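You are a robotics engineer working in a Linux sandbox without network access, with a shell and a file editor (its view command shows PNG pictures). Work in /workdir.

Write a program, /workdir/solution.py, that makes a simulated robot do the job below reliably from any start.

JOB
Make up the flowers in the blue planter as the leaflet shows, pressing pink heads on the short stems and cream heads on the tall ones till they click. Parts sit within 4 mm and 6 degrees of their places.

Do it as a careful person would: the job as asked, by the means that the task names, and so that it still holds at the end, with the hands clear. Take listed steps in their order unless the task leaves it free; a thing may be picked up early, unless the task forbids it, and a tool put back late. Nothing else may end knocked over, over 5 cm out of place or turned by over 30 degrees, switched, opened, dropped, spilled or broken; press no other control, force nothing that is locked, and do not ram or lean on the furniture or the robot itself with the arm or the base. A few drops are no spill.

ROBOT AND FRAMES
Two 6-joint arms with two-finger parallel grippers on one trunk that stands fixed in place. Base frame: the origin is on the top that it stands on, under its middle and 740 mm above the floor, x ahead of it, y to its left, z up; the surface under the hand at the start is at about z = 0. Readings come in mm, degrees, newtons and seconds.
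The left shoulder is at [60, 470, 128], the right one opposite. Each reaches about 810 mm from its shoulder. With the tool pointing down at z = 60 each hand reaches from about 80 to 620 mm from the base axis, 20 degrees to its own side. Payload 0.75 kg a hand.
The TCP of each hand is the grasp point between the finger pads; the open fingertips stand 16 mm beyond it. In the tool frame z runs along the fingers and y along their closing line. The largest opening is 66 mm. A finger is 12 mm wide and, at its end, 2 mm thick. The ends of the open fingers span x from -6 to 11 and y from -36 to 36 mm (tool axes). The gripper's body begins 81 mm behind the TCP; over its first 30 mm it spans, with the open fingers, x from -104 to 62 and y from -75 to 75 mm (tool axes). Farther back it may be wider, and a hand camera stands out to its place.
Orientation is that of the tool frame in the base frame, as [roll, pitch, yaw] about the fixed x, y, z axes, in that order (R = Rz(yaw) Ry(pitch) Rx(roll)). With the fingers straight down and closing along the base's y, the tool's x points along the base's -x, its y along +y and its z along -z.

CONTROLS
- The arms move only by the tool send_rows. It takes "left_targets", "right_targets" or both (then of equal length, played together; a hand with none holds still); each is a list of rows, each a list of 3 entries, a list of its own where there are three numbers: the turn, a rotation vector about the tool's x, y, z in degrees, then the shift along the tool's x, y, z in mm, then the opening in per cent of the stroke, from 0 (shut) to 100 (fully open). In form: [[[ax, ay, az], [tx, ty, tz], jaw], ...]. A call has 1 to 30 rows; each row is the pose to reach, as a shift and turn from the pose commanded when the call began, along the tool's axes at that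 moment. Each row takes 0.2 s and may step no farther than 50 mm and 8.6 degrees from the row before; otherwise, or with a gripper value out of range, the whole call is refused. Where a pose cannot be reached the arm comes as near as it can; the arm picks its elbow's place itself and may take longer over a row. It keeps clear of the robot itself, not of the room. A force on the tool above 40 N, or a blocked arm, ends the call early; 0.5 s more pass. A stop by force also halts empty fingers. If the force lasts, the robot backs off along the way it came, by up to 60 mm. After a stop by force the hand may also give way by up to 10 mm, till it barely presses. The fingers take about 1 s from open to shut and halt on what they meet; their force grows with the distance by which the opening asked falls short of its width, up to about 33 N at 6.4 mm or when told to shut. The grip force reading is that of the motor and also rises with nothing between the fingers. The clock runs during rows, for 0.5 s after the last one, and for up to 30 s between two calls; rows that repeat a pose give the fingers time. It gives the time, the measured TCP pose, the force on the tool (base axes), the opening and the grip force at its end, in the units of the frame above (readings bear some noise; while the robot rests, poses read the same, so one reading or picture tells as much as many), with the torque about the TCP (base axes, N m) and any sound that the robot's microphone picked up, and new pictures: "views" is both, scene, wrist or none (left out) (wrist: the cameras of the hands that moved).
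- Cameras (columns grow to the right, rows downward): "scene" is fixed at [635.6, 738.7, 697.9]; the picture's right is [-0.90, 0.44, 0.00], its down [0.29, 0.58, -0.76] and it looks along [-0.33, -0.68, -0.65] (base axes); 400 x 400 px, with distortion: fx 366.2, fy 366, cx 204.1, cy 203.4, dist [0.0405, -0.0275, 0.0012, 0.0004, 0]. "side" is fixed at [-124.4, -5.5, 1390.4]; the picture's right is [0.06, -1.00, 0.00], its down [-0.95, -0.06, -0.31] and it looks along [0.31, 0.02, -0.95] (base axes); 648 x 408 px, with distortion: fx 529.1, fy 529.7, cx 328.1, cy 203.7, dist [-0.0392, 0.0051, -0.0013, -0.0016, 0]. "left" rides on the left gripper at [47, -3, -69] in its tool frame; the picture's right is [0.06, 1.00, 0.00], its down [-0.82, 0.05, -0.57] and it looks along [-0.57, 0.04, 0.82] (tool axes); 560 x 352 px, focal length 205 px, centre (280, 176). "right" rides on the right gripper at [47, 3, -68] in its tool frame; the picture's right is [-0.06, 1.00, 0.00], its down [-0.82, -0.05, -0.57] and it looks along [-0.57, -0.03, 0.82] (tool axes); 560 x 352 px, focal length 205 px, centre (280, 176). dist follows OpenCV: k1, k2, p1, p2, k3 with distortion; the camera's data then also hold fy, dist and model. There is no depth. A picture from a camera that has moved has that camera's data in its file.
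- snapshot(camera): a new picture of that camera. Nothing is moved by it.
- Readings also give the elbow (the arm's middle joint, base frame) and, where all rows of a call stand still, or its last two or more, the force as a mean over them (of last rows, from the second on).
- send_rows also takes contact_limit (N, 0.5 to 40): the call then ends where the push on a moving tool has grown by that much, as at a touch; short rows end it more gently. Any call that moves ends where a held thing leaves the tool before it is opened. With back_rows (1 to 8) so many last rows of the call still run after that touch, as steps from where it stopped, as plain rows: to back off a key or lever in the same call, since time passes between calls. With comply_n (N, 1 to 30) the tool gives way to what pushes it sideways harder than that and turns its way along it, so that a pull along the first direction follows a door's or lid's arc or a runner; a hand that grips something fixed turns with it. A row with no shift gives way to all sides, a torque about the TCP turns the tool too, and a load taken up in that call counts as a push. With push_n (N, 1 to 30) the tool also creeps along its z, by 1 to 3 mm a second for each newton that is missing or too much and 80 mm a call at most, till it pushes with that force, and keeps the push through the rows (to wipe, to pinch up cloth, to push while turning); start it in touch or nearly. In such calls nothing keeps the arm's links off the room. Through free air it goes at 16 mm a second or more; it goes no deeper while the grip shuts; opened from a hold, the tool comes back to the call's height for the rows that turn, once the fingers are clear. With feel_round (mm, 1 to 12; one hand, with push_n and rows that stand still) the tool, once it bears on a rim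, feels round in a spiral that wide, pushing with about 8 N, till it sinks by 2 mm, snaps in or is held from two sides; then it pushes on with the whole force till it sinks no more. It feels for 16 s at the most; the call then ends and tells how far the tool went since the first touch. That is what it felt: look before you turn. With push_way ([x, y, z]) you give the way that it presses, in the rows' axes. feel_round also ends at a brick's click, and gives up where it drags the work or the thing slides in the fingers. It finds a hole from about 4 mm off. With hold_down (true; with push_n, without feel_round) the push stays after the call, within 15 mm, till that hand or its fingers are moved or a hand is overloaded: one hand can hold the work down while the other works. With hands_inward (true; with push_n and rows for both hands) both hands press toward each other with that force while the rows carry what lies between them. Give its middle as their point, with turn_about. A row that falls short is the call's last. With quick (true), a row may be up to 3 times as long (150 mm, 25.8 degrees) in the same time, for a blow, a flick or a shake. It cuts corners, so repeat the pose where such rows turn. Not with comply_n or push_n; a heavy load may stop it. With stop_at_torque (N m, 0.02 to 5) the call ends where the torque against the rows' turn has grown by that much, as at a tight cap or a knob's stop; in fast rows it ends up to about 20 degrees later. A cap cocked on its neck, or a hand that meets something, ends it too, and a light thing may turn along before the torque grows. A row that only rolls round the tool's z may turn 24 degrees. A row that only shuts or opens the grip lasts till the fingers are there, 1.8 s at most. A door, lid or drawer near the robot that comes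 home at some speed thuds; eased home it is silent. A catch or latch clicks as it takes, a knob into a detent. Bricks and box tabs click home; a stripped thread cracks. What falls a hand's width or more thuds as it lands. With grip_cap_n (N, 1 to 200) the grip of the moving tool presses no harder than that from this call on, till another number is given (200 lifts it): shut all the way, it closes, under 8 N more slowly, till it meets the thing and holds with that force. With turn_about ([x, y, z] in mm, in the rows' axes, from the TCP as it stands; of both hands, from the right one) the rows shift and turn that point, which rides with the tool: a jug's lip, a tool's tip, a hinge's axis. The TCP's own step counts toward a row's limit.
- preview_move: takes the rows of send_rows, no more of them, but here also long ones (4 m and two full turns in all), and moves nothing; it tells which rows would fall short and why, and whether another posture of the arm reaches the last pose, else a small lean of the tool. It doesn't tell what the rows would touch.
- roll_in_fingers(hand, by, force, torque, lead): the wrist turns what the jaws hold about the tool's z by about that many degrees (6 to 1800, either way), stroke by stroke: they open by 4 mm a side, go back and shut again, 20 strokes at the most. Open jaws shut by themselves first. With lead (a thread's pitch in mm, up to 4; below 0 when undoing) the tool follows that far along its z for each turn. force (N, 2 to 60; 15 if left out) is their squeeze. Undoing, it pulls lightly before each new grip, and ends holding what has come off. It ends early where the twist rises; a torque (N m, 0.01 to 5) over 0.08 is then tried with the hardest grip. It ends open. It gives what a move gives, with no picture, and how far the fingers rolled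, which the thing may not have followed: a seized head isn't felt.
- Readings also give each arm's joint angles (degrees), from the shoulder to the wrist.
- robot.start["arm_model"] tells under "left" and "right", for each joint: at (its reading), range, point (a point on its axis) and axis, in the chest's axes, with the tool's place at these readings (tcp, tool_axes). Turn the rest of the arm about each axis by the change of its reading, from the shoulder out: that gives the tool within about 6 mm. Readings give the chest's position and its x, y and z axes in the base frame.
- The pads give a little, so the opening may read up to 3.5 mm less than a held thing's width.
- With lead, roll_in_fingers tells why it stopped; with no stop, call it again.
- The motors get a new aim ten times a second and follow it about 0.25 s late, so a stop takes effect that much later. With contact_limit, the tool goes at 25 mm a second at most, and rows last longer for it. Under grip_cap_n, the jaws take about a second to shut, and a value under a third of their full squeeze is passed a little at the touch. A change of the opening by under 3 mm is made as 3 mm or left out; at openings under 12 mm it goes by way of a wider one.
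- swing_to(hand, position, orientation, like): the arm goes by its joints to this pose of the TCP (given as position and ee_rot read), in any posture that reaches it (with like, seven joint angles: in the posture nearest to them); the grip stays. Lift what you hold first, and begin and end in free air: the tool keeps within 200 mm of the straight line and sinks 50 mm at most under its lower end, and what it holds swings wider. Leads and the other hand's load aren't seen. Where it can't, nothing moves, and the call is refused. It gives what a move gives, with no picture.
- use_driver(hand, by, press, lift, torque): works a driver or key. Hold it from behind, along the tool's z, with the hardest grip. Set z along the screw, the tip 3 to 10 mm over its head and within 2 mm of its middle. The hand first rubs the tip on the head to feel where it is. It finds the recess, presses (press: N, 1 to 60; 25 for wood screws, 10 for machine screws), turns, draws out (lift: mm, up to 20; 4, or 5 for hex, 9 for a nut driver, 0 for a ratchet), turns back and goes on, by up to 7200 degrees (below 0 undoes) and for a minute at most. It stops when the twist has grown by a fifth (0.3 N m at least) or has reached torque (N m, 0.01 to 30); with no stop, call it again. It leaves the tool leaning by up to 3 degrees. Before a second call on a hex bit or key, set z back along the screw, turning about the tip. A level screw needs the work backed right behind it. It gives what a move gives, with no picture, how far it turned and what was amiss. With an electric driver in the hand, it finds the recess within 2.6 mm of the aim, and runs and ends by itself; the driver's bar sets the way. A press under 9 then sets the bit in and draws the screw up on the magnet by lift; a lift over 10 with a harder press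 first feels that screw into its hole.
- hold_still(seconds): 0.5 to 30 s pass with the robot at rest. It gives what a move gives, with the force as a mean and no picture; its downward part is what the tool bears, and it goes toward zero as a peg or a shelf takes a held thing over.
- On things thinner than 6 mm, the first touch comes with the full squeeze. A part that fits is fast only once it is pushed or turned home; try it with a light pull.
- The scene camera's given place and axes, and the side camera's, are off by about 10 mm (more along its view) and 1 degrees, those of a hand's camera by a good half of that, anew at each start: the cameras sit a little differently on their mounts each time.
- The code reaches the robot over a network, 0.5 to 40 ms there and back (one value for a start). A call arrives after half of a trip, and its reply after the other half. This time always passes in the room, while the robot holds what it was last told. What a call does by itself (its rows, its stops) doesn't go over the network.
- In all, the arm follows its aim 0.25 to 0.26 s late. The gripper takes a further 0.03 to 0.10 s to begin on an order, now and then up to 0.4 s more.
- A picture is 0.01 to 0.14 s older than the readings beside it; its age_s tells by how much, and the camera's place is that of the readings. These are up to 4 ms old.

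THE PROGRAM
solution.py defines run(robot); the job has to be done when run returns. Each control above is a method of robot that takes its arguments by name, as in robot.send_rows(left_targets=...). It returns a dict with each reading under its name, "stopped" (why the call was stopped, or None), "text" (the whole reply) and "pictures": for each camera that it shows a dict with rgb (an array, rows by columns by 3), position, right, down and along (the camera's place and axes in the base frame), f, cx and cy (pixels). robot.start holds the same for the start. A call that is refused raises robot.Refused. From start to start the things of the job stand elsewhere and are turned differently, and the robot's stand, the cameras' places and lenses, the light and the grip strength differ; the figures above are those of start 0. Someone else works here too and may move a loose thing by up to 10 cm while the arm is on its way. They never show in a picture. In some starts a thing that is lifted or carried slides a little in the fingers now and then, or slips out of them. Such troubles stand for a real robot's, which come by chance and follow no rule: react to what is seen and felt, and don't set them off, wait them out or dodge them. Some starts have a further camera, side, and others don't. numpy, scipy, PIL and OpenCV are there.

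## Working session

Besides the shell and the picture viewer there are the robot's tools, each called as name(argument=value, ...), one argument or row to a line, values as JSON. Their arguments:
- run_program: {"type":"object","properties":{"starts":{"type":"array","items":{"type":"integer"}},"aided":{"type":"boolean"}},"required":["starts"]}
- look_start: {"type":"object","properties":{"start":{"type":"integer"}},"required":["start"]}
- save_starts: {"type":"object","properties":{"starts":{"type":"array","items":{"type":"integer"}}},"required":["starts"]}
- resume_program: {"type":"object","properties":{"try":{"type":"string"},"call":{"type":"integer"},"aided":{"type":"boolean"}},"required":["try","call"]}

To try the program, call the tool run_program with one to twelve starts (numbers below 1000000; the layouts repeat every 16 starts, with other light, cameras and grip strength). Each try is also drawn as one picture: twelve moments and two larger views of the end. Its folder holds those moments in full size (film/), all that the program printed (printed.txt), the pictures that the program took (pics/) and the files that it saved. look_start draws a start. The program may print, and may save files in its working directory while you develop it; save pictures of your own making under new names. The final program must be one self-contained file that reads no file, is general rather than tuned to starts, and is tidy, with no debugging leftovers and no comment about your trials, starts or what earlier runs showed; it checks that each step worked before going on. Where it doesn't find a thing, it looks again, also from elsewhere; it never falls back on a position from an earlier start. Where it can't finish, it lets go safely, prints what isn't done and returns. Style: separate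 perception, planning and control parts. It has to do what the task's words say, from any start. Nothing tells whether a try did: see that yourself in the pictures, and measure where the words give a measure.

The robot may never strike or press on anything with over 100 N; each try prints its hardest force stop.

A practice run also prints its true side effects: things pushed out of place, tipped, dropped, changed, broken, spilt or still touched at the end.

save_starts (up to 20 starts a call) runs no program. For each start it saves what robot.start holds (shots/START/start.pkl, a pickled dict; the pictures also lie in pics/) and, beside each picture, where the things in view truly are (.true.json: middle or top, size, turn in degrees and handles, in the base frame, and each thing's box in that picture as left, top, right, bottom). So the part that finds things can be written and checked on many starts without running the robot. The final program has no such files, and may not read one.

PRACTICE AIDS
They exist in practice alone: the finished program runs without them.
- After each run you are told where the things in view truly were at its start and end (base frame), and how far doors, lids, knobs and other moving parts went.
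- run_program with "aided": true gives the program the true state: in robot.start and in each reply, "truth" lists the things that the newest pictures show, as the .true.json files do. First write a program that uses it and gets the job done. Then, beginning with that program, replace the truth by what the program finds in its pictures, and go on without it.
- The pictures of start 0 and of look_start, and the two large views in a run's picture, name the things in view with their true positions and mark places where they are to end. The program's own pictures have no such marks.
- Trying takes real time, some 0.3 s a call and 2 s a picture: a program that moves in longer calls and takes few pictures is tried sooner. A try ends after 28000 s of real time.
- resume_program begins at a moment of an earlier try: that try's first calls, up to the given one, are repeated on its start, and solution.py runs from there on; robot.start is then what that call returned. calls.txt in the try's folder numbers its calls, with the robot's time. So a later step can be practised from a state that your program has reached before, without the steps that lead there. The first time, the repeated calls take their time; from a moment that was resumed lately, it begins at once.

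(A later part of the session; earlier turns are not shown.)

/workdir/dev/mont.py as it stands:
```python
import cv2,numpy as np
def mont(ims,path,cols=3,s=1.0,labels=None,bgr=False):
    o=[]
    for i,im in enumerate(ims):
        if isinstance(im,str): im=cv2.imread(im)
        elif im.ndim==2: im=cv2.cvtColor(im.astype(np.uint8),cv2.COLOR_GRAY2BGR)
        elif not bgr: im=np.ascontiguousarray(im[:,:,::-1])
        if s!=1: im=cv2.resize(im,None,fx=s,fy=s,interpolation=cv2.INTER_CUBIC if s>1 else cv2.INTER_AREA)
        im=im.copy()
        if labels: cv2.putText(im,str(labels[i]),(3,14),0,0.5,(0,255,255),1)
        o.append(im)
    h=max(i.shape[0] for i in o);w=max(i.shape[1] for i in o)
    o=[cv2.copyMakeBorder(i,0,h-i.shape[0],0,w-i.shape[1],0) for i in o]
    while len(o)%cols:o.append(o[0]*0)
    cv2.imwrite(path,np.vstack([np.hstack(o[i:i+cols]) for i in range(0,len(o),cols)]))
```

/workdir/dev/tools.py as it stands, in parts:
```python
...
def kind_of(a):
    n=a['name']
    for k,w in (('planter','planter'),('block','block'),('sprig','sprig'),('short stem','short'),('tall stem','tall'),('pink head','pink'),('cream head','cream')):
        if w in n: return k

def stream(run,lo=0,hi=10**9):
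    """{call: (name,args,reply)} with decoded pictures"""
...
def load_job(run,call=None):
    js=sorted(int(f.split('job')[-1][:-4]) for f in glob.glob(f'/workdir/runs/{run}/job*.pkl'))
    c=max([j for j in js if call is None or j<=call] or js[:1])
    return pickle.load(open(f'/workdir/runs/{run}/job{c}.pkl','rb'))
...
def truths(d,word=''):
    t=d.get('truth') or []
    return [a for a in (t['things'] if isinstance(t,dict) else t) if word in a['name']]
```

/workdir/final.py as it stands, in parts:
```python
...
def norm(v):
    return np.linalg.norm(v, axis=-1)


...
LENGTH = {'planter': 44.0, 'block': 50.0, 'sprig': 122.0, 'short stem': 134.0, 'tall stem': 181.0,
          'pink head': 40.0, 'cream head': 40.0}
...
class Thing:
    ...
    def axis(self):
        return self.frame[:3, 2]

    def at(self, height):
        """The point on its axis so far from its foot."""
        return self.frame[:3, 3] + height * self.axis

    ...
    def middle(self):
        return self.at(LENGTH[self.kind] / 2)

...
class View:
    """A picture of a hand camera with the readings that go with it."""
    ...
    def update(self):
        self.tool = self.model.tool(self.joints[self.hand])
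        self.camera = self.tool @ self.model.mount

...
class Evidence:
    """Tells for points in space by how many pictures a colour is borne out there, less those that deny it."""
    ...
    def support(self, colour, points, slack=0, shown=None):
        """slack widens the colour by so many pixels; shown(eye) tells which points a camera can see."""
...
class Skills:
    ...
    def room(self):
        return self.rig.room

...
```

```bash
cd /workdir && cat dev/devlog.py && grep -l " found \[" runs/*/out.txt | wc -l && grep -c " found \[" runs/04*/out.txt && du -sh runs && df -h . | tail -1 && nproc
```

```text
"""development logging: out.txt, overlay pictures, checkpoints"""
import pickle,time,os,sys
import numpy as np
S=dict(f=None,calls=0,clock=0,n=0,stop=None,show=True,robot=None)
class Stop(BaseException): pass
def fmt(a):
    if isinstance(a,np.ndarray): return np.array2string(a,precision=1 if np.abs(a).max(initial=0)>1.01 else 2,suppress_small=True,max_line_width=200,separator=' ')
    if isinstance(a,(float,np.floating)): return f'{a:.2f}'.rstrip('0').rstrip('.')
    if isinstance(a,(list,tuple)): return '['+' '.join(map(fmt,a))+']'
    return str(a)
def log(*a,job=None):
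    if S['f'] is None: return
    print(S['calls'],*map(fmt,a),*([f"t={S['clock']:.0f} cpu={time.process_time():.0f} mb={__import__('resource').getrusage(0).ru_maxrss//1024}"] if job else []),file=S['f'],flush=True)
    if job:
        r=job.rig.link.robot; job.rig.link.robot=None; rep=job.rig.link.reply; job.rig.link.reply={k:v for k,v in rep.items() if k!='pictures'}
        pickle.dump(job,open(f"job{S['calls']}.pkl",'wb')); job.rig.link.robot=r; job.rig.link.reply=rep
        if S['stop'] and S['stop'](a): raise Stop()
def show(tag,*items):
    if S['f'] is None or not S['show']: return
    import cv2
    from d_fit import outline,find_edges,carry
    from mont import mont
    ims=[]
    for v,frame,fit in items:
        o=list(outline(v,frame,fit.shape,fit.above,fit.screens))
        c=np.vstack([px for _,_,px,_ in o]) if o else np.array([[0,0],[559,351]])
        m=(c.min(0)+c.max(0))/2; r=max(np.ptp(c,axis=0).max()/2+12,35)
        lo=np.clip(m-r,0,[550,342]).astype(int); hi=np.clip(m+r,lo+8,[560,352]).astype(int); zoom=330/max(hi-lo)
        im=cv2.resize(np.clip(v.rgb[lo[1]:hi[1],lo[0]:hi[0]]*(170/v.model.table_colour),0,255).astype(np.uint8),None,fx=zoom,fy=zoom,interpolation=cv2.INTER_CUBIC)
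        for piece,P,px,n in o:
            mm,w=find_edges(v,piece.colour,px,n,1.5)
            for p,ww in zip(px,w): cv2.circle(im,tuple(((p-lo+.5)*zoom).astype(int)),1,(255,255,0) if ww>.5 else (255,0,0),-1)
        im=cv2.copyMakeBorder(im,0,max(0,330-im.shape[0]),0,max(0,330-im.shape[1]),0)[:330,:330].copy()
        cv2.putText(im,f"{S['calls']} {tag} {v.hand[0]} {fit.agreement:.2f}",(3,14),0,.5,(0,255,255)); ims.append(im)
    S['n']+=1
    cv2.imwrite(f"s_{S['calls']:04d}_{S['n']:03d}_{tag}.jpg",np.hstack(ims)[...,::-1])
SKIP=('stops so far','stopped in','left_','right_','chest','text','truth','pictures','clock','arm_model')
class Rec:
    def __init__(s,robot,calls=0):
        s.r=robot; s.start=robot.start; s.Refused=robot.Refused; S['f']=open('out.txt','w'); S['calls']=calls; s.g=open('log.pkl','wb'); s.keep('start',{},robot.start)
    def keep(s,name,k,r):
        import cv2
        d=dict(r); d['pictures']={h:dict(p,rgb=cv2.imencode('.png',p['rgb'])[1]) for h,p in (r.get('pictures') or {}).items() if h in('left','right')}
        pickle.dump((S['calls'],name,k,d),s.g); s.g.flush()
    def __getattr__(s,name):
        def f(**k):
            r=getattr(s.r,name)(**k); S['calls']+=1; S['clock']=r.get('clock',S['clock']); s.keep(name,k,r)
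            ex={k:v for k,v in r.items() if not k.startswith(SKIP) and 'allow' not in k and v}
            if ex: log('   !',name,ex)
            return r
        return f
def final(job):
    from a_geom import inverse,carry,pose,axis_turn,DEG,norm
    from b_parts import HOLES
    r=job.rig.link.robot.snapshot(camera='scene'); T=r.get('truth')
    if not T: return
    T=T['things'] if isinstance(T,dict) else T
    pl=[a for a in T if 'planter' in a['name']]
    if not pl: return
    F=inverse(pose(pl[0]['centre'],axis_turn(2,pl[0]['yaw']*DEG))); H=np.vstack([HOLES,-HOLES]); bad=[]
    for a in T:
        n=a['name']; p=carry(F,np.array(a['centre'],float))
        if 'planter' in n: continue
        z={'block':11,'sprig':47,'short':53,'tall':76.5,'pink':130,'cream':177}[next(k for k in('block','sprig','short','tall','pink','cream',' ') if k in n)] if any(k in n for k in('block','sprig','short','tall','pink','cream')) else None
        if z is None: continue
        e=norm(p[:2]) if 'block' in n else norm(H[:,:2]-p[:2]).min()
        bad.append(f"{n.split()[0] if 'flower' in n else n.split()[-1]}:{e:.0f},{p[2]-z:.0f},{a['tilt']:.0f}"+'!!'*bool(e>3.5 or abs(p[2]-z)>2 or a['tilt']>5))
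    log('TRUTH',' '.join(bad))
def main(robot,resume=None,stop=None,patch=None):
    import k_job,traceback
    S['stop']=stop
    if resume:
        job=pickle.load(open(f'/workdir/runs/{resume[0]}/job{resume[1]}.pkl','rb')); job.rig.link.robot=Rec(robot,resume[1]); job.rig.link.reply={**job.rig.link.reply,**robot.start}
    else: job=k_job.Job(Rec(robot))
    if patch: patch(job)
    try: job.run(); log('END',job=job); final(job)
    except Stop: pass
    except Exception: log('CRASH',traceback.format_exc()); raise
def drops(job):
    """lets parts fall on their way, to practise the recovery"""
    import h_arm,zlib
    seed=zlib.crc32(str(job.rig.link.reply['left_position']).encode()); R=np.random.default_rng(seed)
    kinds=['sprig','short stem','pink head','tall stem','cream head']
    plan={k:[int(R.integers(3)),R.uniform(.1,1)] for k in R.choice(kinds,3,replace=False)}
    if R.random()<.4: plan['block']=[0,R.uniform(.1,1)]
    log('DROPS',plan); orig=h_arm.Arm.travel; follow=h_arm.Arm.follow
    def travel(self,corners,pace=.85):
        p=self.held and plan.get(self.held.kind)
        if p:
            p[0]-=1
            if p[0]==-1:
                self.follow=lambda path:follow(self,path[:max(2,int(p[1]*len(path)))])
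                orig(self,corners,pace); del self.follow
                log('SETBACK (injected drop)',self.held.kind,(self.tool@self.held.frame)[:3,3].round())
                self.grip(min(self.opening+14,66)); self.grip(0); return False
        return orig(self,corners,pace)
    h_arm.Arm.travel=travel
def halfpress(job):
    """misses and half presses on purpose, saving what the watcher sees after the lift"""
    import j_skills,copy
    from j_skills import UP,shifted,Setback,heading
    R=np.random.default_rng(1); seen=set(); orig=j_skills.Skills.press_head
    def keep(self,arm,watcher,place,gauge,tag):
        arm.relax(); depth=gauge.depth(arm.tool)
        self.rig.slide(arm,shifted(arm.tool,(depth+16)*UP),4)
        view=watcher.look(); T=self.rig.link.reply.get('truth'); log('SAMPLE',tag,depth)
        pickle.dump(dict(tag=tag,view=view,gauge=gauge,tool=arm.tool,hand=arm.hand,screens=self.rig.screens([place.base],[arm]),truth=T,depth=depth,seat=place.seat),open(f"half{S['calls']}.pkl",'wb'))
    def press_head(self,arm,watcher,place,gauge):
        arm.creep(gauge.foot,gauge.goal+4.5*UP,-UP,2.0); self.measure(arm,watcher,place,gauge)
        key=id(place.base)
        if key not in seen:
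            seen.add(key); goal=gauge.goal.copy(); gauge.goal=goal+R.uniform(2,3.5)*heading(R.uniform(0,7))
            if self.press(arm,gauge,1.6): return True
            keep(self,arm,watcher,place,gauge,'miss'); raise Setback('(injected miss)')
        free=arm.force[2]; want=R.uniform(6,13); clicks=self.rig.link.clicks
        arm.creep(gauge.foot,gauge.goal-2.5*UP,-UP,1.2,4.0,0.75)
        for _ in range(5):
            if arm.force[2]-free>want: break
            arm.lean(-4*UP)
        keep(self,arm,watcher,place,gauge,'half')
        if self.rig.link.clicks>clicks: arm.creep(gauge.foot,gauge.goal-9*UP,-UP,3); return True
        return orig(self,arm,watcher,place,gauge)
    j_skills.Skills.press_head=press_head
def jam(job):
    """weak presses, misses and pulled-out stems on purpose"""
    import j_skills
    from j_skills import UP,heading,Skills
    R=np.random.default_rng(2); press,caught,head=Skills.press,Skills.has_caught,Skills.press_head
    todo=['weak2','pull','miss','weak3','pull','miss','weak2']; seen=set(); now=dict(mode=None,left=0)
    def press_head(self,arm,watcher,place,gauge):
        key=tuple(np.round(np.linalg.solve(job.done[('block',None)].frame,place.frame)[:2,3]/12)); now['mode']=None
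        if key not in seen and todo:
            seen.add(key); now['mode']=todo.pop(0); now['left']={'weak2':2,'weak3':3,'pull':9,'miss':1}[now['mode']]; log('SETBACK (injected)',now['mode'])
        return head(self,arm,watcher,place,gauge)
    def weak(self,arm,gauge,least=-np.inf):
        if not now['mode'] or now['left']<=0: return press(self,arm,gauge,least)
        now['left']-=1
        if now['mode']=='miss':
            gauge.goal=gauge.goal+R.uniform(2,3.5)*heading(R.uniform(0,7)); return press(self,arm,gauge,least)
        free=arm.force[2]; clicks=self.rig.link.clicks
        arm.creep(gauge.foot,gauge.goal-2.5*UP,-UP,1.2,4.0,0.75)
        for _ in range(4):
            if arm.force[2]-free>8: break
            arm.lean(-4*UP)
        log('   weak press',gauge.depth(arm.tool)); return self.rig.link.clicks>clicks
    def has_caught(self,arm,watcher,place,gauge):
        if now['mode']=='pull':
            arm.relax(); return False
        r=caught(self,arm,watcher,place,gauge); log('SETBACK (info) caught',r); return r
    Skills.press,Skills.has_caught,Skills.press_head=weak,has_caught,press_head
def clumsy(job):
    """last-resort put-downs and missed handovers on purpose"""
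    import j_skills,k_job
    from j_skills import Skills,backed
    ways,close,over=k_job.Job.ways_on,Skills.close_on,Skills.hand_over; todo={'sprig':2,'short stem':1,'pink head':1,'cream head':2}; now=dict(miss=0,n=0)
    def ways_on(self,arm,place):
        k=arm.held.kind
        if k in todo:
            todo[k]-=1
            if todo[k]==0: arm.tries_left=-2; log('SETBACK (injected) lay down',k)
        return ways(self,arm,place)
    def hand_over(self,give,take):
        now['n']+=1; now['miss']=now['n'] in (1,4)
        try: return over(self,give,take)
        finally: now['miss']=0
    def close_on(arm,thing,grasp,where=None):
        if now['miss']:
            log('SETBACK (injected) missed handover'); grasp=backed(grasp,45); arm.go_straight(backed(grasp,5),8)
        return close(arm,thing,grasp,where)
    k_job.Job.ways_on,Skills.hand_over,Skills.close_on=ways_on,hand_over,staticmethod(close_on)
44
runs/040_start5009/out.txt:9
runs/040_start5020/out.txt:30
runs/040_start5023/out.txt:34
runs/040_start70005/out.txt:7
runs/041_start5011/out.txt:3
runs/041_start5012/out.txt:5
runs/041_start5020/out.txt:1
runs/041_start5021/out.txt:56
runs/041_start5022/out.txt:4
runs/041_start5023/out.txt:9
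13G	runs
/dev/vda        252G   15G   67G  19% /
2
```

```bash
cd /workdir && cat src/d_fit.py | sed -n 60,200p
```

```text
    'pink': lambda light, green, cool: ramp(-green, 0.08, 0.4),
    'cream': lambda light, green, cool: ramp(np.abs(standing_out(light) + 0.05), 0.12, 0.3) * ramp(green, -0.3, -0.15),
    'pale': lambda light, green, cool: ramp(-np.abs(green), -0.25, -0.12) * ramp(light, -1.3, -0.9),
    'blue': lambda light, green, cool: ramp(cool, 0.2, 0.4) * ramp(light, -1.6, -1.2),
    'oak': lambda light, green, cool: ramp(-cool, 0.04, 0.16) * ramp(-np.abs(green), -0.2, -0.1),
    'dark': lambda light, green, cool: ramp(cv2.dilate(light, np.ones((9, 9))) - light, 0.15, 1.0),
}


def colour_map(view, colour):
    if colour not in view.cache:
        view.cache[colour] = COLOURS[colour](*tints(view))
    return view.cache[colour]


def outline(view, frame, shape, above=-np.inf, screens=(), spacing=2.0):
    """For each coloured piece: points of its visible outline, their pixels and outward normals."""
    hulls = []
    for piece in shape:
        corners = carry(frame, piece.corners)
        pixels, depth = view.project(corners)
        facing = unit(view.eye - corners.mean(0)) @ frame[:3, 2]
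        if piece.colour is None:
            corners, pixels, depth = corners[depth > 15], pixels[depth > 15], depth[depth > 15]
        if len(depth) > 2 and depth.min() > 15 and (facing * piece.mark > 0.35 or not piece.mark):
            order = cv2.convexHull(pixels.astype(np.float32), returnPoints=False)[:, 0]
            sides = pixels[np.roll(order, -1)] - pixels[order]
            hulls.append((piece, corners[order], pixels[order], depth[order], sides,
                          unit(sides)[:, ::-1] * [1, -1], norm(corners.mean(0) - view.eye)))
    for piece, corners, pixels, depth, sides, normals, distance in hulls:
        if piece.colour is None:
            continue
        reached = np.r_[0, np.cumsum(norm(sides))]
        at = np.linspace(0, reached[-1], int(np.clip(reached[-1] / spacing, 8, 1500)), endpoint=False) + 1e-3
        k = np.searchsorted(reached[1:-1], at)
        share = ((at - reached[k]) / norm(sides)[k])[:, None]
        spots, after = pixels[k] + share * sides[k], (k + 1) % len(pixels)
        share = share / (share + (1 - share) * (depth[after] / depth[k])[:, None])
        points = corners[k] + share * (corners[after] - corners[k])
        shown = (sample(clear_mask(view), spots[None])[0] == 1) & (points[:, 2] > above)
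        shown &= np.cumsum(shown) % (1 + shown.sum() // 200) == 0
        for other, _, its_pixels, _, _, its_normals, its_distance in hulls:
            in_front = other.colour in ('green', None) or its_distance < distance
            if other is not piece and (other.colour == piece.colour or in_front and not (other.mark or piece.mark)):
                shown &= ((spots[:, None] - its_pixels) * its_normals).sum(2).max(1) > 1
        if screens and shown.any():
            shown[shown] = in_sight(view.eye, points[shown], screens)
        if shown.any():
            yield piece, points[shown], spots[shown], normals[k][shown]


def find_edges(view, colour, pixels, normals, reach):
    """How far along each normal the colour ends, and how clearly (0 to 1)."""
    steps = np.arange(-np.ceil(reach) - 2, np.ceil(reach) + 2.1, 0.5)
    line = pixels[:, None] + steps[:, None] * normals[:, None]
    amount, clear = sample(colour_map(view, colour), line), sample(clear_mask(view), line)
    rgb = sample(view.rgb, line).astype(float)
    drop = amount[:, :-6] - amount[:, 6:]
    if colour == 'pale':
        drop = amount[:, :-6] * norm(np.log((rgb[:, :-6] + 20) / (rgb[:, 6:] + 20))) / 0.4
    drop = np.clip(drop, 0, 1) * (clear[:, :-6] * clear[:, 6:] == 1)
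    change, steps = norm(rgb[:, 4:-2] - rgb[:, 2:-4]), steps[3:-3]
    best = (drop * np.sqrt(change) / (1 + (steps / reach) ** 2)).argmax(1)
    near = (np.abs(steps - steps[best, None]) < 1.1) * (change ** 3 + 1e-6)
    return near @ steps / near.sum(1), ramp(drop[np.arange(len(best)), best], 0.15, 0.5)


class Fit:
    """A part's frame, fitted so that its outline lies on the edges in the pictures.

    spread tells how far it may shift (mm) and turn (degrees) about the pivot, along the given axes.
    With a carrier (a pose) the frame and the axes are given relative to that.
    Only what lies above the given level, and behind none of the screens (solids), counts.
    """

    SWELL = 0.6  # By so many pixels, blur may push the whole outline out or in.

    def __init__(self, shape, frame, views, spread, pivot=(0, 0, 0), axes=np.eye(3), carrier=np.eye(4),
                 above=-np.inf, screens=()):
        self.shape, self.views, self.carrier, self.screens = shape, views, carrier, screens
        self.first, self.axes, self.pivot, self.above = frame, axes, carry(frame, pivot), above
        self.spread = np.array(spread, float) * [1, 1, 1, DEG, DEG, DEG]
        self.frame, self.moved = frame, np.zeros(6)
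        self.agreement, self.doubt = 0.0, np.diag(self.spread ** 2)
        self.hits, self.heights, self.endwise, self.colours = np.zeros((4, 0))

    def run(self, reach=6.0):
        """Edges are first sought within reach (mm), then ever nearer."""
        while True:
            self.step(reach)
            if reach < 0.8:
                return self
            reach *= 0.55

    def step(self, reach):
        """Moves the part toward the edges that are found within a reach (mm) of its outline."""
        frame, axes, found = self.carrier @ self.frame, self.carrier[:3, :3] @ self.axes, []
        pivot = carry(self.carrier, self.pivot + self.axes @ self.moved[:3])
        for view in self.views:
            for piece, points, pixels, normals in outline(view, frame, self.shape, self.above, self.screens):
                depth = view.project(points)[1]
                reaches = np.maximum([reach, 0], 0.6 * piece.roughness)
                span, near = np.clip(reaches * view.focal / depth.mean(), 1.5, 30)
                miss, clearness = find_edges(view, piece.colour, pixels, normals, span)
                noise = np.hypot(0.7 * span, piece.roughness * view.focal / depth)
                away = -(normals * (pixels - view.centre)).sum(1)
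                slope = np.c_[view.focal * normals, away] / depth[:, None] @ view.camera[:3, :3].T
                found.append((np.c_[slope @ axes, np.cross(points - pivot, slope) @ axes] * self.spread, miss,
                              clearness / (1 + (1.6 * miss / span) ** 2) ** 2 / noise ** 2,
                              clearness * (np.abs(miss) < near), carry(inverse(frame), points)[:, 2],
                              (unit(slope) @ frame[:3, 2]) ** 2, np.full(len(miss), piece.colour)))
        if not found:
            self.agreement, (self.hits, self.heights, self.endwise, self.colours) = 0.0, np.zeros((4, 0))
            return
        rows, misses, weights, self.hits, self.heights, self.endwise, self.colours = map(np.concatenate, zip(*found))
        rows = np.c_[rows, np.full(len(rows), self.SWELL)]
        doubt = np.linalg.inv(rows.T @ (rows * weights[:, None]) + np.eye(7))[:6]
        self.moved += self.spread * (doubt @ (rows.T @ (weights * misses) - np.r_[self.moved / self.spread, 0]))
        spin = turn(self.axes @ self.moved[3:])
        self.frame = pose(self.pivot + self.axes @ self.moved[:3] - spin @ self.pivot, spin) @ self.first
        self.agreement = self.hits.mean()
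        self.doubt = doubt[:, :6] * np.outer(self.spread, self.spread)

    @property
    def evenness(self):
        """The agreement, with each colour counting alike."""
        return np.mean([self.hits[self.colours == colour].mean() for colour in set(self.colours)] or 0)

    def end_seen(self, height):
        """How well (0 to 1) the pictures bear out that the part ends at this height."""
        weight = self.endwise * (np.abs(self.heights - height) < 2.5)
        return weight @ self.hits / (weight.sum() + 0.1)

    def doubt_at(self, point):
        """The covariance of a point of the part, along the axes that its frame is given in."""
        lever = carry(self.frame, point) - self.pivot - self.axes @ self.moved[:3]
        slope = np.c_[self.axes, np.cross(self.axes.T, lever).T]
        return slope @ self.doubt @ slope.T
```

```bash
cd /workdir/dev && cat > t65.py <<'EOF'
"""look-arounds of earlier runs: how the known standing stems are borne out"""
from tools import *
import re
def looks(run,most=6):
    L=open(f'/workdir/runs/{run}/out.txt').read().split('\n'); out=[]; vp=[]
    for l in L:
        w=l.split()
        if len(w)<2 or not w[0].isdigit(): continue
        if w[1] in('SETBACK','INSPECT','STEP'): vp=[]; why=l
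        if w[1]=='viewpoint': vp.append(int(w[0])+1)
        if w[1]=='found':
            out.append((int(w[0]),vp,why)); vp=[]
    return out[:most]
def views(run,job,calls):
    S=stream(run,min(calls)-6,max(calls)); rep=dict(job.rig.link.reply); V=[]; T=[]
    for c in sorted(S):
        rep.update(S[c][2])
        if S[c][0]=='snapshot' and c in calls: V.append(View(job.rig.link.models,S[c][1]['camera'],rep)); T+=truths(S[c][2],'stem')
    return V,T
if __name__=='__main__':
  for f in sorted(glob.glob('/workdir/runs/0[34]*/out.txt')):
    run=f.split('/')[-2]
    for call,vp,why in looks(run):
        if len(vp)<3: continue
        try: job=load_job(run,call)
        except Exception as e: print(run,e); break
        if not hasattr(job.rig.room,'things'): continue
        st=[t for t in job.rig.room.things if 'stem' in t.kind and t.axis[2]>.9 and not t.fitted]
        if not st: continue
        V,T=views(run,job,vp); ev=Evidence(V); out=[]
        for t in st:
            h=np.linspace(45,LENGTH[t.kind]-5,15).reshape(3,5)
            s=ev.support('stalk',t.at(h[...,None]),1).mean(1)
            d=min([norm(np.array(a['centre'])[:2]-t.middle[:2]) for a in T if a['tilt']<15 and kind_of(a)==t.kind] or [99])
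            if np.abs(s).max()>.05: out.append(f"{t.kind[0]}{d:.0f}{s.round(1)}")
        if out: print(run,call,len(V),why[:50],'|',' '.join(out),flush=True)
EOF
time python t65.py 2>&1 | cut -c1-260 | head -120
```

```text
030_start17 355 6 335 SETBACK no way to take a sprig was found | s5[0.6 0.6 0.6] t7[2.3 2.  0.8] s7[0.6 0.6 0.8] t7[1.8 1.6 1.8] t7[1.3 1.2 0.6] s6[1.3 0.9 0.6] t8[1.8 1.9 1.4]
030_start17 373 6 355 SETBACK no way to take a sprig was found | s5[0.9 0.6 0.6] t7[1.6 1.4 0.6] s7[0.6 0.6 0.6] t7[1.6 1.4 1.4] t7[2.  1.7 1.2] s6[0.7 0.6 0.6] t8[1.1 1.5 1.2]
030_start17 389 6 373 SETBACK no way to take a sprig was found | s5[0.7 0.6 0.6] t7[1.6 1.5 0.6] s7[0.6 0.6 0.6] t7[1.4 1.4 1.4] t7[2.  1.7 1.2] s6[0.8 0.6 0.6] t8[1.1 1.4 1.2]
030_start17 405 6 389 SETBACK no way to take a sprig was found | s5[0.7 0.6 0.6] t7[1.6 1.6 0.6] s7[0.6 0.6 0.6] t7[1.4 1.4 1.4] t7[2.  1.7 1. ] s6[0.8 0.6 0.6] t8[1.1 1.4 1.2]
030_start17 421 6 405 SETBACK no way to take a sprig was found | s5[0.8 0.6 0.6] t7[1.6 1.6 0.6] s7[0.6 0.6 0.6] t7[1.4 1.4 1.5] t7[2.  1.7 1.2] s6[0.9 0.6 0.6] t8[1.1 1.4 1.2]
030_start17 438 6 421 SETBACK no way to take a sprig was found | s5[0.8 0.6 0.6] t7[1.6 1.5 0.6] s7[0.6 0.6 0.7] t7[1.4 1.4 1.4] t7[2.  1.7 1.2] s6[0.8 0.6 0.6] t8[1.1 1.4 1.2]
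030_start23 594 6 576 SETBACK the pink head is not where it was | t4[0.9 0.6 0.6] t4[0.4 0.4 0.5] t4[1.3 0.8 0.6] t4[0.5 0.5 0.5]
030_start28 212 6 195 SETBACK the sprig is not in the fingers | t6[0.6 0.9 0.5] t6[0.3 1.3 1. ] t6[ 1.1  0.4 -0.1] s6[0.8 0.6 0.4] t5[0.6 1.2 1. ] s6[1.2 1.3 1.3] s5[0.9 1.2 1.2]
030_start28 428 6 337 SETBACK no loose sprig is in sight | t6[0.6 0.6 0.1] t6[1.  0.6 0.5] t6[0.6 0.5 0. ] s6[0.6 0.3 0. ] t5[0.6 0.6 0.3] s6[0.6 0.6 0.6] s5[0.6 0.6 0.5]
030_start28 457 6 337 SETBACK no loose sprig is in sight | t6[2.6 2.1 1.6] t6[3.2 2.7 2.5] t6[2.6 1.9 2. ] s6[3.2 3.2 3.7] t5[2.2 2.  1.4] s6[3.2 3.2 2.6] s5[3.6 3.2 2.6]
030_start28 489 6 337 SETBACK no loose sprig is in sight | t6[-0.1 -0.1  0. ] t6[-0.   0.2 -0.1] t6[-0.1 -0.1 -0.1] s6[ 0.1  0.  -0.1] t5[-0.1  0.1 -0.2] s6[-0.2 -0.2 -0.2] s5[-0.1 -0.1 -0.1]
031_start20 460 5 445 SETBACK the pink head is not where it was | t3[0.5 0.4 0. ] t2[0.3 0.  0. ] t3[1.  0.6 0. ] t3[0.5 0.1 0. ]
031_start31 192 6 174 SETBACK the sprig is not where it was | t3[1.2 0.6 0.5] s2[1.3 1.2 0.6] t3[1.3 1.3 0.8] t2[1.3 1.3 1.3]
034_start32 114 6 96 SETBACK the block is not in the fingers | t5[0.6 0.6 0. ] s4[0.6 0.6 0.3] s4[0.6 0.  0. ] s3[0.6 0.6 1. ] t4[2.1 2.  2. ] t5[0.6 0.1 0. ] t4[0.6 0.6 0.6]
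034_start32 206 6 188 SETBACK the sprig is not in the fingers | t5[0.6 0.6 0. ] s4[0.6 0.6 0.6] s4[0.6 0.6 0.6] s3[0.6 0.6 0.6] t4[0.6 0.6 0.5] t5[0.6 0.5 0. ] t4[0.6 0.6 0.3]
034_start32 225 6 208 SETBACK the sprig is not where it was | t5[0.7 0.8 1.3] s4[1.  0.6 0.6] s4[0.3 0.7 0.6] s3[1.8 1.3 0.9] t4[2.5 2.1 2.9] t5[0.6 0.6 0.6] t4[1.3 1.7 1.4]
034_start32 353 6 336 SETBACK the sprig is not where it was | t5[1.3 1.3 1.3] s4[1.4 0.6 1. ] s4[0.8 1.3 1.3] t5[1.3 1.3 1.3] t4[2.1 1.8 1.3] t5[2.6 1.8 2. ] s4[2.6 1.4 0.9]
034_start32 380 6 362 SETBACK the sprig is not where it was | t5[1.3 1.3 1.3] s4[1.6 1.  1.3] s4[0.9 1.3 1.3] t5[1.2 1.3 1.3] t4[2.5 1.8 1.3] t5[3.1 2.2 2. ] s4[2.3 1.3 1.3]
034_start32 516 6 496 SETBACK the short stem is not in the fingers | t5[1.2 0.1 0. ] s4[0.8 0.3 0. ] t4[1.3 1.2 0.3] s4[1.3 1.3 0.5] t5[1.4 1.3 0.9]
034_start34 113 6 94 SETBACK the block is not in the fingers | t6[1.8 1.3 1.2] s6[1.6 0.6 0.6] s6[0.6 0.6 0.6] s7[0.6 0.6 0.6] t6[0.8 0.6 0.6] t6[0.6 0.6 0.6] t6[1.3 1.  0.6]
034_start34 199 6 182 SETBACK the sprig is not in the fingers | t6[1.1 1.  1. ] s6[1.6 1.3 1.3] s6[0.7 0.6 0.6] s7[1.3 0.9 1.2] t6[0.5 0.6 0.6] t6[0.5 0.5 0.3] t6[1.1 1.2 1.3]
034_start34 458 6 440 SETBACK the short stem is not in the fingers | t6[1.3 1.3 1.2] s6[1.3 1.3 1.6] s62[-1.  -1.  -0.7] t6[0.9 1.  0.1] t6[1.3 0.6 0. ] t6[1.3 1.1 0.1]
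034_start39 113 6 94 SETBACK the block is not in the fingers | t4[0.6 0.6 0.6] s4[1.1 0.6 0.6] t4[0.6 0.6 0.6] t5[0.9 0.6 0.7] s4[2.  2.  1.7] s4[0.6 0.6 0.6] t4[0.6 0.6 0.6]
034_start39 131 6 115 SETBACK the block is not where it was | t4[0.7 0.6 0.3] s4[0.6 0.6 0.6] t4[0.6 0.6 0. ] t5[2.  1.7 1. ] s4[1.3 0.9 0.6] s4[0.6 0.6 0.6] t4[0.6 0.3 0. ]
034_start39 149 6 133 SETBACK the block is not where it was | t4[0.6 0.6 0.4] s4[0.6 0.6 0.6] t4[0.6 0.6 0. ] t5[2.  1.7 0.9] s4[1.3 0.8 0.6] s4[0.6 0.6 0.6] t4[0.6 0.4 0. ]
034_start39 167 6 151 SETBACK the block is not where it was | t4[0.6 0.6 0.3] s4[0.6 0.6 0.6] t4[0.6 0.6 0. ] t5[2.  1.7 0.9] s4[1.3 0.8 0.6] s4[0.6 0.6 0.6] t4[0.6 0.4 0. ]
034_start39 185 6 169 SETBACK the block is not where it was | t4[1.3 1.3 0.4] s4[0.6 0.6 0.6] t4[0.6 0.6 0. ] t5[2.  1.6 0.9] s4[2.  1.4 1.3] s4[0.6 0.6 0.6] t4[0.6 0.4 0. ]
034_start39 203 6 187 SETBACK the block is not where it was | t4[0.6 0.6 0.3] s4[0.6 0.6 0.6] t4[0.6 0.6 0. ] t5[2.  1.7 0.9] s4[1.3 0.8 0.6] s4[0.6 0.6 0.6] t4[0.6 0.4 0. ]
034_start40 114 6 94 SETBACK the block is not in the fingers | s1[0.6 0.4 0. ] s1[0.1 0.  0. ] t1[0.3 0.  0. ]
034_start40 484 6 465 SETBACK the short stem is not in the fingers | t1[3.  2.6 1.4] s1[3.9 3.9 3.8] t1[2.7 2.3 1.3] t1[0.7 0.3 0.4] t1[2.3 0.9 0.5] s66[-0.6  0.1 -0.3]
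034_start40 561 6 544 SETBACK the fingers did not shut on the short  | t1[1.7 1.3 1.2] t1[2.3 1.4 1.3] t1[2.5 2.2 1.4] t1[0.6 0.8 1.7]
034_start40 1286 6 1268 SETBACK the tall stem is not in the fingers | t0[3.8 2.7 2.6] t66[-1.8 -1.8 -1.4] t0[3.9 3.6 2.6]
034_start40 1772 6 1754 INSPECT [[pink head 1]] | s71[1.3 2.5 1.3]
034_start43 195 6 177 SETBACK the sprig is not in the fingers | t5[1.8 1.  0.5] s4[2.  1.6 0.6] t4[ 0.3 -0.1  0. ] t5[0.6 0.4 0. ] s4[0.6 0.6 0.6] s4[ 1.6  0.6 -0.1] t5[0.3 0.  0. ]
034_start43 639 6 621 SETBACK the pink head is not in the fingers | t5[1.7 0.7 0.6] t4[0.6 0.5 0. ] t5[0.6 0.6 0.6] t5[0.6 0.6 0.4]
034_start45 112 6 95 SETBACK the block is not in the fingers | t3[0.4 0.5 0.4] s2[0.6 0.6 0.4] s2[0.5 1.2 1.3] t2[1.  1.  0.5] t3[0.5 0.6 0.4] t2[1.  0.7 0.5] s2[1.2 1.2 1. ]
034_start45 198 6 112 SETBACK no loose block is in sight | t3[1.3 1.3 1.2] s2[1.3 1.3 1.3] s2[2.  1.9 1.3] t2[1.3 1.3 1. ] t3[1.6 0.6 0.6] t2[1.3 1.3 0.8] s2[1.4 1.3 1.3]
034_start45 212 6 112 SETBACK no loose block is in sight | t3[0.1 0.  0. ] t3[0.6 0.4 0. ]
034_start45 228 6 112 SETBACK no loose block is in sight | t3[0.7 0.8 1.3] s2[1.7 0.6 0.6] s2[2.  1.2 0.6] t2[0.9 0.6 0.6] t3[0.6 0.6 0.4] t2[1.2 0.6 0.6] s2[1.3 1.2 1.3]
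034_start45 244 6 112 SETBACK no loose block is in sight | t3[0.4 0.4 0.1] s2[0.3 0.2 0.1] s2[0.4 0.1 0.1] t2[ 0.4  0.  -0. ] t3[0.4 0.4 0.5] t2[0.2 0.1 0. ] s2[ 0.3  0.4 -0.1]
034_start45 258 6 112 SETBACK no loose block is in sight | t3[2.6 2.5 1.6] s2[1.9 1.4 0.5] s2[3.2 2.7 2.5] t2[2.3 1.2 0.6] t3[3.6 3.2 3.2] t2[1.2 0.6 0.5] s2[2.6 2.6 1.9]
035_start32 114 6 95 SETBACK the block is not in the fingers | t5[0.6 0.6 0.4] s4[0.6 0.6 0.6] s3[1.3 1.3 0.9] s4[0.6 0.6 0.6] t4[1.2 0.3 0. ] t5[0.6 0.6 0.1] t4[1.3 0.6 0.6]
035_start32 203 6 185 SETBACK the sprig is not in the fingers | t5[0.6 0.6 0.1] s4[0.8 0.6 0.6] s3[0.6 0.6 0.6] s4[1.2 0.6 0.6] t5[0.6 0.6 0. ] t4[0.  0.6 0.3]
035_start32 290 6 271 SETBACK the fingers did not get round the spri | t5[2.6 1.7 1.3] s4[1.3 1.3 1.1] s3[1.8 1.3 1.6] s4[1.4 1.3 1.3] t4[2.2 2.  3.1] t5[2.  1.9 1.3] t4[1.5 2.2 2.9]
035_start32 460 6 441 SETBACK the short stem is not in the fingers | t4[0.6 0.  0. ] s3[0.3 0.  0. ]
035_start32 886 6 866 SETBACK the tall stem is not in the fingers | t5[1.3 0.8 0. ] t70[-0.5 -0.4 -0.1] t4[1.6 0.9 0. ] t4[1.5 0.7 1.2]
035_start34 112 6 94 SETBACK the block is not in the fingers | t6[0.8 0.6 1.2] s6[0.6 0.6 0.8] s6[0.6 0.6 0.6] s6[0.6 0.6 0.6] t6[0.6 0.6 0.6] t6[0.6 0.6 0.5] t6[0.6 0.6 0.6]
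035_start34 202 6 186 SETBACK the block is not where it was | t6[2.  1.3 1.2] s6[2.  1.6 1.3] s6[0.6 0.6 0.6] s6[1.3 0.8 0.6] t6[1.3 1.1 0.6] t6[0.9 0.6 0.4] t6[1.3 1.3 1. ]
035_start34 292 6 276 SETBACK the block is not where it was | t6[2.  1.3 1.3] s6[2.  1.8 1.3] s6[0.6 0.6 0.6] s6[1.3 0.8 0.6] t6[1.3 1.2 0.6] t6[0.9 0.6 0.4] t6[1.3 1.3 1. ]
035_start34 382 6 366 SETBACK the block is not where it was | t6[2.  1.3 1.2] s6[2.  1.8 1.3] s6[0.6 0.6 0.6] s6[1.3 0.6 0.6] t6[1.3 1.  0.6] t6[0.8 0.6 0.3] t6[1.3 1.3 1. ]
035_start34 472 6 456 SETBACK the block is not where it was | t6[2.  1.3 1.3] s6[2.  1.7 1.3] s5[0.6 0.6 0.6] t6[0.9 0.6 0.3] s6[1.3 0.8 0.6] t6[1.3 1.2 0.6] t6[1.3 1.3 1. ]
035_start34 562 6 546 SETBACK the block is not where it was | t6[2.  1.3 1.2] s6[2.  1.7 1.3] s5[0.6 0.6 0.6] t6[0.9 0.6 0.3] s6[1.3 0.8 0.6] t6[1.3 1.1 0.6] t6[1.3 1.3 1. ]
035_start39 102 6 85 SETBACK the block is not where it was | t5[1.3 0.6 0.6] s4[1.3 1.3 0.8] s4[0.6 0.6 0.6] t5[0.6 0.6 0.6] t5[2.1 2.  1. ] t5[0.6 0.6 0.6] s4[0.6 0.6 0.6]
035_start39 137 6 118 SETBACK the block is not in the fingers | t5[0.6 0.6 0.6] s4[1.5 0.8 0.6] s4[0.5 0.6 0.6] t5[0.6 0.6 0.6] t5[0.9 0.6 0.6] t5[0.5 0.6 0.6] s4[0.6 0.6 0.6]
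035_start39 314 6 297 SETBACK the sprig is not where it was | t5[1.3 1.3 1.3] s4[2.6 2.6 2.6] s4[3.2 3.2 3. ] t5[2.6 2.  1.2] t5[1.3 1.  0.6] t5[2.4 2.  1.3] s4[3.2 3.2 3. ]
035_start39 526 6 507 SETBACK the short stem is not in the fingers | t5[1.3 1.  0.6] t5[1.2 0.6 0.6] t5[2.2 2.  1.2] t5[0.6 0.6 0.6] s242[-1.  -0.3 -0. ]
035_start39 555 6 539 SETBACK the fingers did not shut on the short  | t5[1.2 1.3 0.7] t5[1.5 1.9 1.2] t5[0.7 0.6 0.5] t5[1.8 1.6 1.2] s242[-1.  -0.6 -0.7]
035_start39 584 6 568 SETBACK the fingers did not shut on the short  | t5[1.1 0.6 0.6] t5[1.2 1.3 1.3] t5[1.  0.6 0.4] t5[1.3 1.2 1.2] s242[-0.7 -0.2 -0.4]
035_start40 115 6 95 SETBACK the block is not in the fingers | t1[0.6 0.6 0. ] s1[0.8 0.  0. ] s1[1.3 1.2 0.1] t1[0.6 0.  0. ] t1[1.2 0.6 0.5]
035_start40 408 6 390 SETBACK the short stem is not in the fingers | t1[1.  1.  1.3] s66[-0.7  0.2  0.8] s1[2.  1.2 2. ] t1[0.5 0.3 0. ] t1[0.7 0.6 0.7] t1[2.1 1.3 1.3]
035_start40 818 6 799 SETBACK the tall stem is not in the fingers | t1[3.9 2.7 2.6] t66[-1.1 -0.8 -1.5] t1[3.9 3.9 3.5]
035_start45 112 6 95 SETBACK the block is not in the fingers | t3[0.5 0.6 0.4] s3[0.6 1.2 1.3] t2[1.  1.  0.5] s2[0.6 0.6 0.4] t3[1.  0.8 0.4] t3[0.5 0.5 0.4] s2[1.2 1.2 1. ]
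035_start45 428 6 411 SETBACK the short stem is not in the fingers | t3[0.9 0.6 0.4] s3[1.3 1.2 0.6] t2[1.7 1.3 1.3] t3[1.6 1.3 1.3] t3[1.3 1.  0.6] s64[-1.4 -0.9 -0.3]
035_start45 812 6 793 SETBACK the tall stem is not in the fingers | t3[0.6 0.6 0.6] t3[0.6 0.6 0.6]
035_start61 164 6 147 SETBACK the sprig is not in the fingers | s2[0.9 1.3 1.3] t4[0.8 0.  0. ] s3[1.3 0.1 0. ] t3[0.6 0.8 0.8] s2[0.6 0.6 0.6] t3[0.6 0.6 0.6]
035_start61 440 6 420 SETBACK the short stem is not in the fingers | t4[1.9 2.6 2.6] s3[3.4 3.2 2.7] t3[3.9 3.2 2.3] s65[-1.8 -1.6 -1.4] t3[3.4 2.6 2.6] t4[2.6 2.6 2.6]
035_start61 733 6 716 SETBACK the pink head is not where it was | t4[1.  0.5 0.6] t3[0.4 0.4 0.4] t4[1.2 0.8 0.6] t3[0.5 0.5 0.5]
035_start61 872 6 852 SETBACK the tall stem is not in the fingers | t4[0.6 0.6 0.6] t4[0.6 0.6 0.6] t64[-0.3 -0.3 -0.4]
039_start5014 260 6 242 SETBACK the sprig is not where it was | t3[3.9 3.8 2.6] s1[2.  2.  2.2] t2[3.  2.3 2. ] s1[3.9 3.2 3.1] s1[3.9 3.2 2.6] t2[3.9 3.5 3.1] t2[3.9 3.8 2.8]
039_start5023 197 6 176 SETBACK the sprig is not where it was | s3[2.1 2.7 3.2] t3[3.9 3.4 3.1] s3[3.4 3.2 3.1] t3[3.6 3.9 3.2] t3[3.6 3.6 2.3] t3[3.9 3.5 3. ] s3[3.5 3.  2.6]
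039_start5023 223 6 206 SETBACK the sprig is not where it was | s3[1.2 1.2 1. ] t3[2.1 2.1 2.6] s3[1.  0.9 0.6] t3[1.3 1.4 1.6] t3[1.3 1.3 1.1] t3[3.8 3.5 3.4] s3[2.6 2.6 2.6]
039_start5023 890 4 877 SETBACK the short stem is not where it was | t3[0.5 0.  0. ] t3[0.6 0.1 0. ] t2[ 0.6  0.4 -0.1]
039_start5023 912 4 898 SETBACK the short stem is not where it was | t3[0.5 0.  0. ] t3[0.6 0.1 0. ] t2[ 0.6  0.4 -0.1]
039_start5023 931 4 919 SETBACK the short stem is not where it was | t3[0.5 0.  0. ] t3[0.6 0.1 0. ] t2[ 0.6  0.4 -0.1]
039_start5023 953 4 939 SETBACK the short stem is not where it was | t3[0.5 0.  0. ] t3[0.6 0.  0. ] t2[ 0.6  0.4 -0.1]
039_start70005 625 6 610 SETBACK the fingers did not get round the pink | t3[0.1 0.  0. ] t4[1.1 1.  0. ] t4[0.9 0.2 0. ] t4[1.2 1.3 0.3]
040_start5009 605 4 592 SETBACK the short stem is not where it was | t6[0.3 0.  0. ]
040_start5009 619 4 610 INSPECT 2 [[short stem 3]] | t6[0.1 0.  0. ] t6[0.3 0.  0. ]
040_start5009 633 4 624 INSPECT 2 [[short stem 3]] | t6[0.3 0.  0. ]
040_start5009 779 6 761 SETBACK the pink head is not where it was | t6[0.9 0.  0. ] t7[0.3 0.  0. ] t7[0.4 0.  0. ] t8[0.4 0.5 0.4]
040_start5009 822 4 808 SETBACK the short stem is not where it was | t6[0.1 0.  0. ]
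040_start5009 836 4 827 INSPECT 2 [[pink head 1]] | t6[0.6 0.4 0. ] t7[0.6 0.6 0.3] t7[1.  0.1 0. ] t8[0.6 0.5 0. ]
040_start5020 1088 4 1077 SETBACK the short stem is not where it was | t6[0.4 0.  0. ] t7[1.3 1.3 1. ] t6[0.6 0.6 0.8] t7[0.6 1.3 1.2]
040_start5020 1111 4 1100 SETBACK the short stem is not where it was | t7[1.2 1.3 1. ] t6[0.  0.  0.2] t6[0.6 1.3 1. ]
040_start5020 1135 4 1124 SETBACK the short stem is not where it was | t6[0.1 0.  0. ] t7[1.2 1.3 1. ] t6[0.  0.  0.1] t6[0.5 1.3 1. ]
040_start5020 1188 4 1177 SETBACK the short stem is not where it was | t7[1.2 1.3 1. ] t6[0.  0.  0.2] t6[0.7 1.3 1.1]
040_start5020 1211 4 1200 SETBACK the short stem is not where it was | t7[1.2 1.3 1. ] t6[0.  0.  0.1] t6[0.5 1.3 1. ]
040_start5023 210 6 190 SETBACK the sprig is not where it was | s3[2.6 2.6 2.6] s3[3.6 3.2 2.5] t3[3.1 3.8 3.4] t3[3.9 3.1 2.3] t3[3.9 3.9 2.9] t2[3.9 3.1 2.9] s3[3.3 2.6 2.3]
040_start5023 738 4 726 SETBACK the short stem is not where it was | t3[0.5 0.6 0.6] t3[1.4 0.8 0.4] t3[ 0.4 -0.4  0.6]
040_start5023 755 4 745 INSPECT 2 [[short stem 3]] | t3[0.6 0.  0.1] t3[0.9 0.6 0.6] t3[0.3 0.6 0.6] t3[ 0.4 -0.4  0.6]
040_start5023 772 4 762 INSPECT 2 [[short stem 3]] | t3[0.6 0.  0. ] t3[0.9 0.6 0.6] t3[0.3 0.6 0.6] t3[ 0.4 -0.4  0.6]
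040_start5023 804 6 788 SETBACK no way to take a short stem was found | t3[2.2 2.  0.9] t3[2.  1.3 1. ] t3[1.5 1.6 1.2] t3[0.3 0.7 0.4]
040_start5023 818 6 804 SETBACK no way to take a short stem was found | t3[2.2 2.  0.8] t3[2.2 1.3 1. ] t3[1.5 1.8 1.2] t3[0.3 0.7 0.6]
040_start70005 590 6 575 SETBACK the fingers did not get round the pink | t5[1.1 0.1 0. ] t4[1.2 1.3 0.4] t4[0.1 0.  0. ] t4[1.1 1.1 0. ]
041_start5011 238 6 220 SETBACK the sprig is not where it was | s6[1.3 1.3 1.3] t7[1.7 1.9 1.1] t7[1.7 1.3 1.1] t7[0.6 0.6 0.6] s6[2.6 1.5 1.3] s6[2.  2.  1.9] t7[1.3 1.3 0.9]
041_start5011 495 6 476 SETBACK the sprig is not where it was | s6[2. 2. 2.] t7[1.3 0.9 0. ] t7[0.6 0.6 0.6] t7[1.2 0.6 0.6] s6[2.6 2.6 1.9] s6[2.  2.  1.7] t7[1.4 1.  0.5]
041_start5011 589 6 571 SETBACK the short stem is not where it was | s6[1.8 1.3 1.3] t7[2.  1.2 0.6] t7[2.  1.2 1.1] t7[1.3 0.6 0.6] s68[-1.4 -1.1 -0.4] s6[2.  2.  0.6] t7[1.3 0.6 0.5]
041_start5012 217 6 201 SETBACK the sprig is not where it was | t2[0.5 0.  0. ] s2[0.8 0.6 0.3] s2[1.8 1.3 0.8] t2[1.1 0.6 0. ] s2[1.8 1.3 1.3] t2[1.2 1.3 0.9] t2[1.1 1.3 1.3]
041_start5012 382 6 365 SETBACK the sprig is not where it was | t2[0.6 0.6 0.6] s2[1.4 1.3 1. ] s2[1.7 1.3 0.8] t2[0.6 0.4 0. ] s2[1.8 1.3 1.3] t2[1.2 0.6 0.5] t2[1.3 1.3 1. ]
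041_start5012 471 6 453 SETBACK the short stem is not where it was | t2[0.9 1.1 1.1] s2[1.5 1.3 1.2] s2[1.9 1.9 1.7] t2[1.4 1.2 1.1] s64[-1.3 -1.4 -1.4] t2[2.  2.1 1.6] t2[1.5 1.5 1. ]
041_start5012 585 6 568 SETBACK the fingers did not shut on the short  | t2[0.6 0.6 0.5] t2[0.6 0.6 0.4] t2[1.  1.1 0.8] t2[0.9 0.8 0.5]
041_start5012 620 6 603 SETBACK the fingers did not shut on the short  | t2[0.6 0.6 0.5] t2[0.6 0.6 0.4] t2[1.  1.1 0.8] t2[0.8 0.8 0.6]
041_start5020 577 6 561 SETBACK the short stem is not where it was | t7[3.6 3.2 1.6] t7[3.  2.6 2.3] t6[3.9 3.9 3.8] t6[2.6 2.1 2.6]
041_start5021 148 6 131 SETBACK the sprig is not where it was | s2[0.6 0.6 0. ] t3[0.3 0.5 0.6] s2[0.6 0.2 0. ] s3[1.3 1.6 1.7] t4[1.2 0.8 0.6]
041_start5021 240 6 216 SETBACK the sprig is not where it was | s2[0.6 0.4 0.4] t3[0.5 0.4 0.3] t3[1.3 0.5 0.2] s2[1.2 1.3 1.1] s3[0.5 0.8 0.6] t3[0.5 0.5 0.3] t4[0.5 0.6 0.5]
041_start5021 385 6 366 SETBACK the sprig is not where it was | s2[1.4 0.  0. ] t3[0.4 0.  0. ] s2[0.6 0.  0. ] s3[2.2 1.6 0.8] t4[2.7 2.  0.6]
041_start5021 471 6 453 SETBACK the short stem is not where it was | s2[2.6 2.6 2.1] t3[1.9 1.2 1.2] t3[1.8 1.3 1.3] s65[-1.  -1.  -0.8] s3[2.  2.  1.3] t3[1.7 1.2 1.1] s63[ 0.6  0.1 -0. ]
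041_start5021 938 4 925 SETBACK the short stem is not where it was | t3[0.9 0.1 0. ]
041_start5021 962 4 950 SETBACK the short stem is not where it was | t3[0.9 0.1 0. ]
041_start5022 227 6 209 SETBACK the fingers did not shut on the sprig | t3[0.9 0.  0. ] s3[0.6 0.  0. ] t3[1.9 1.3 1.2] s3[1.3 1.3 0.3] t2[1.3 1.3 0.1]
041_start5022 469 6 452 SETBACK the short stem is not where it was | t3[1.6 1.3 0.5] s3[2.6 2.1 1.1] s3[0.6 0.6 0.6] t3[3.2 3.  2.3] t3[0.6 0.6 0.1] s64[-1.8 -1.8 -1.8] t2[2.3 2.  1.2]
041_start5023 198 6 178 SETBACK the sprig is not where it was | s3[2.6 2.7 3.2] s3[3.9 3.9 3.9] t3[3.9 3.9 3.1] t3[3.5 3.9 3.1] t3[3.6 3.6 2. ] s3[3.5 3.2 3.2] t3[3.9 3.7 3.6]
041_start5023 225 6 207 SETBACK the sprig is not where it was | s3[1.8 1.7 1. ] s3[1.6 2.2 2.6] t3[3.1 3.  3.2] t3[2.3 2.  2.2] t3[1.9 1.4 1.2] s3[3.3 3.  2.6] t3[3.8 3.5 3.5]
041_start5023 254 6 234 SETBACK the sprig is not where it was | s3[1.1 0.6 0.4] s3[2.2 2.3 2.3] t3[2.5 2.  2.3] t3[1.3 1.2 1.2] t3[1.  0.6 0.5] s3[2.6 2.6 2.6] t3[3.8 3.6 3.4]
041_start5023 281 6 263 SETBACK the sprig is not where it was | s3[1.9 1.4 0.7] s3[2.3 2.6 2.6] t3[3.9 3.5 3.2] t3[3.  2.8 1.3] t3[1.5 0.6 0.5] s3[2.6 2.1 2. ] t3[3.8 3.6 3. ]
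041_start5023 328 6 310 SETBACK the sprig is not where it was | s3[1.3 0.5 0. ] t3[1.2 1.4 1. ] t3[0.6 0.5 0.1] t3[0.6 0.1 0. ] s3[2.  2.  1.6] t3[3.4 3.4 3.2]
041_start5023 399 6 379 SETBACK the sprig is not where it was | t3[1.3 1.4 1.3] t3[0.9 0.6 0.6] s3[1.1 0.6 0.4] t3[2.5 2.5 2.3] s3[2.6 2.6 2.5] s3[1.6 2.2 2. ] t3[3.8 3.6 3.2]
real	0m22.574s
user	0m20.079s
sys	0m1.695s
```

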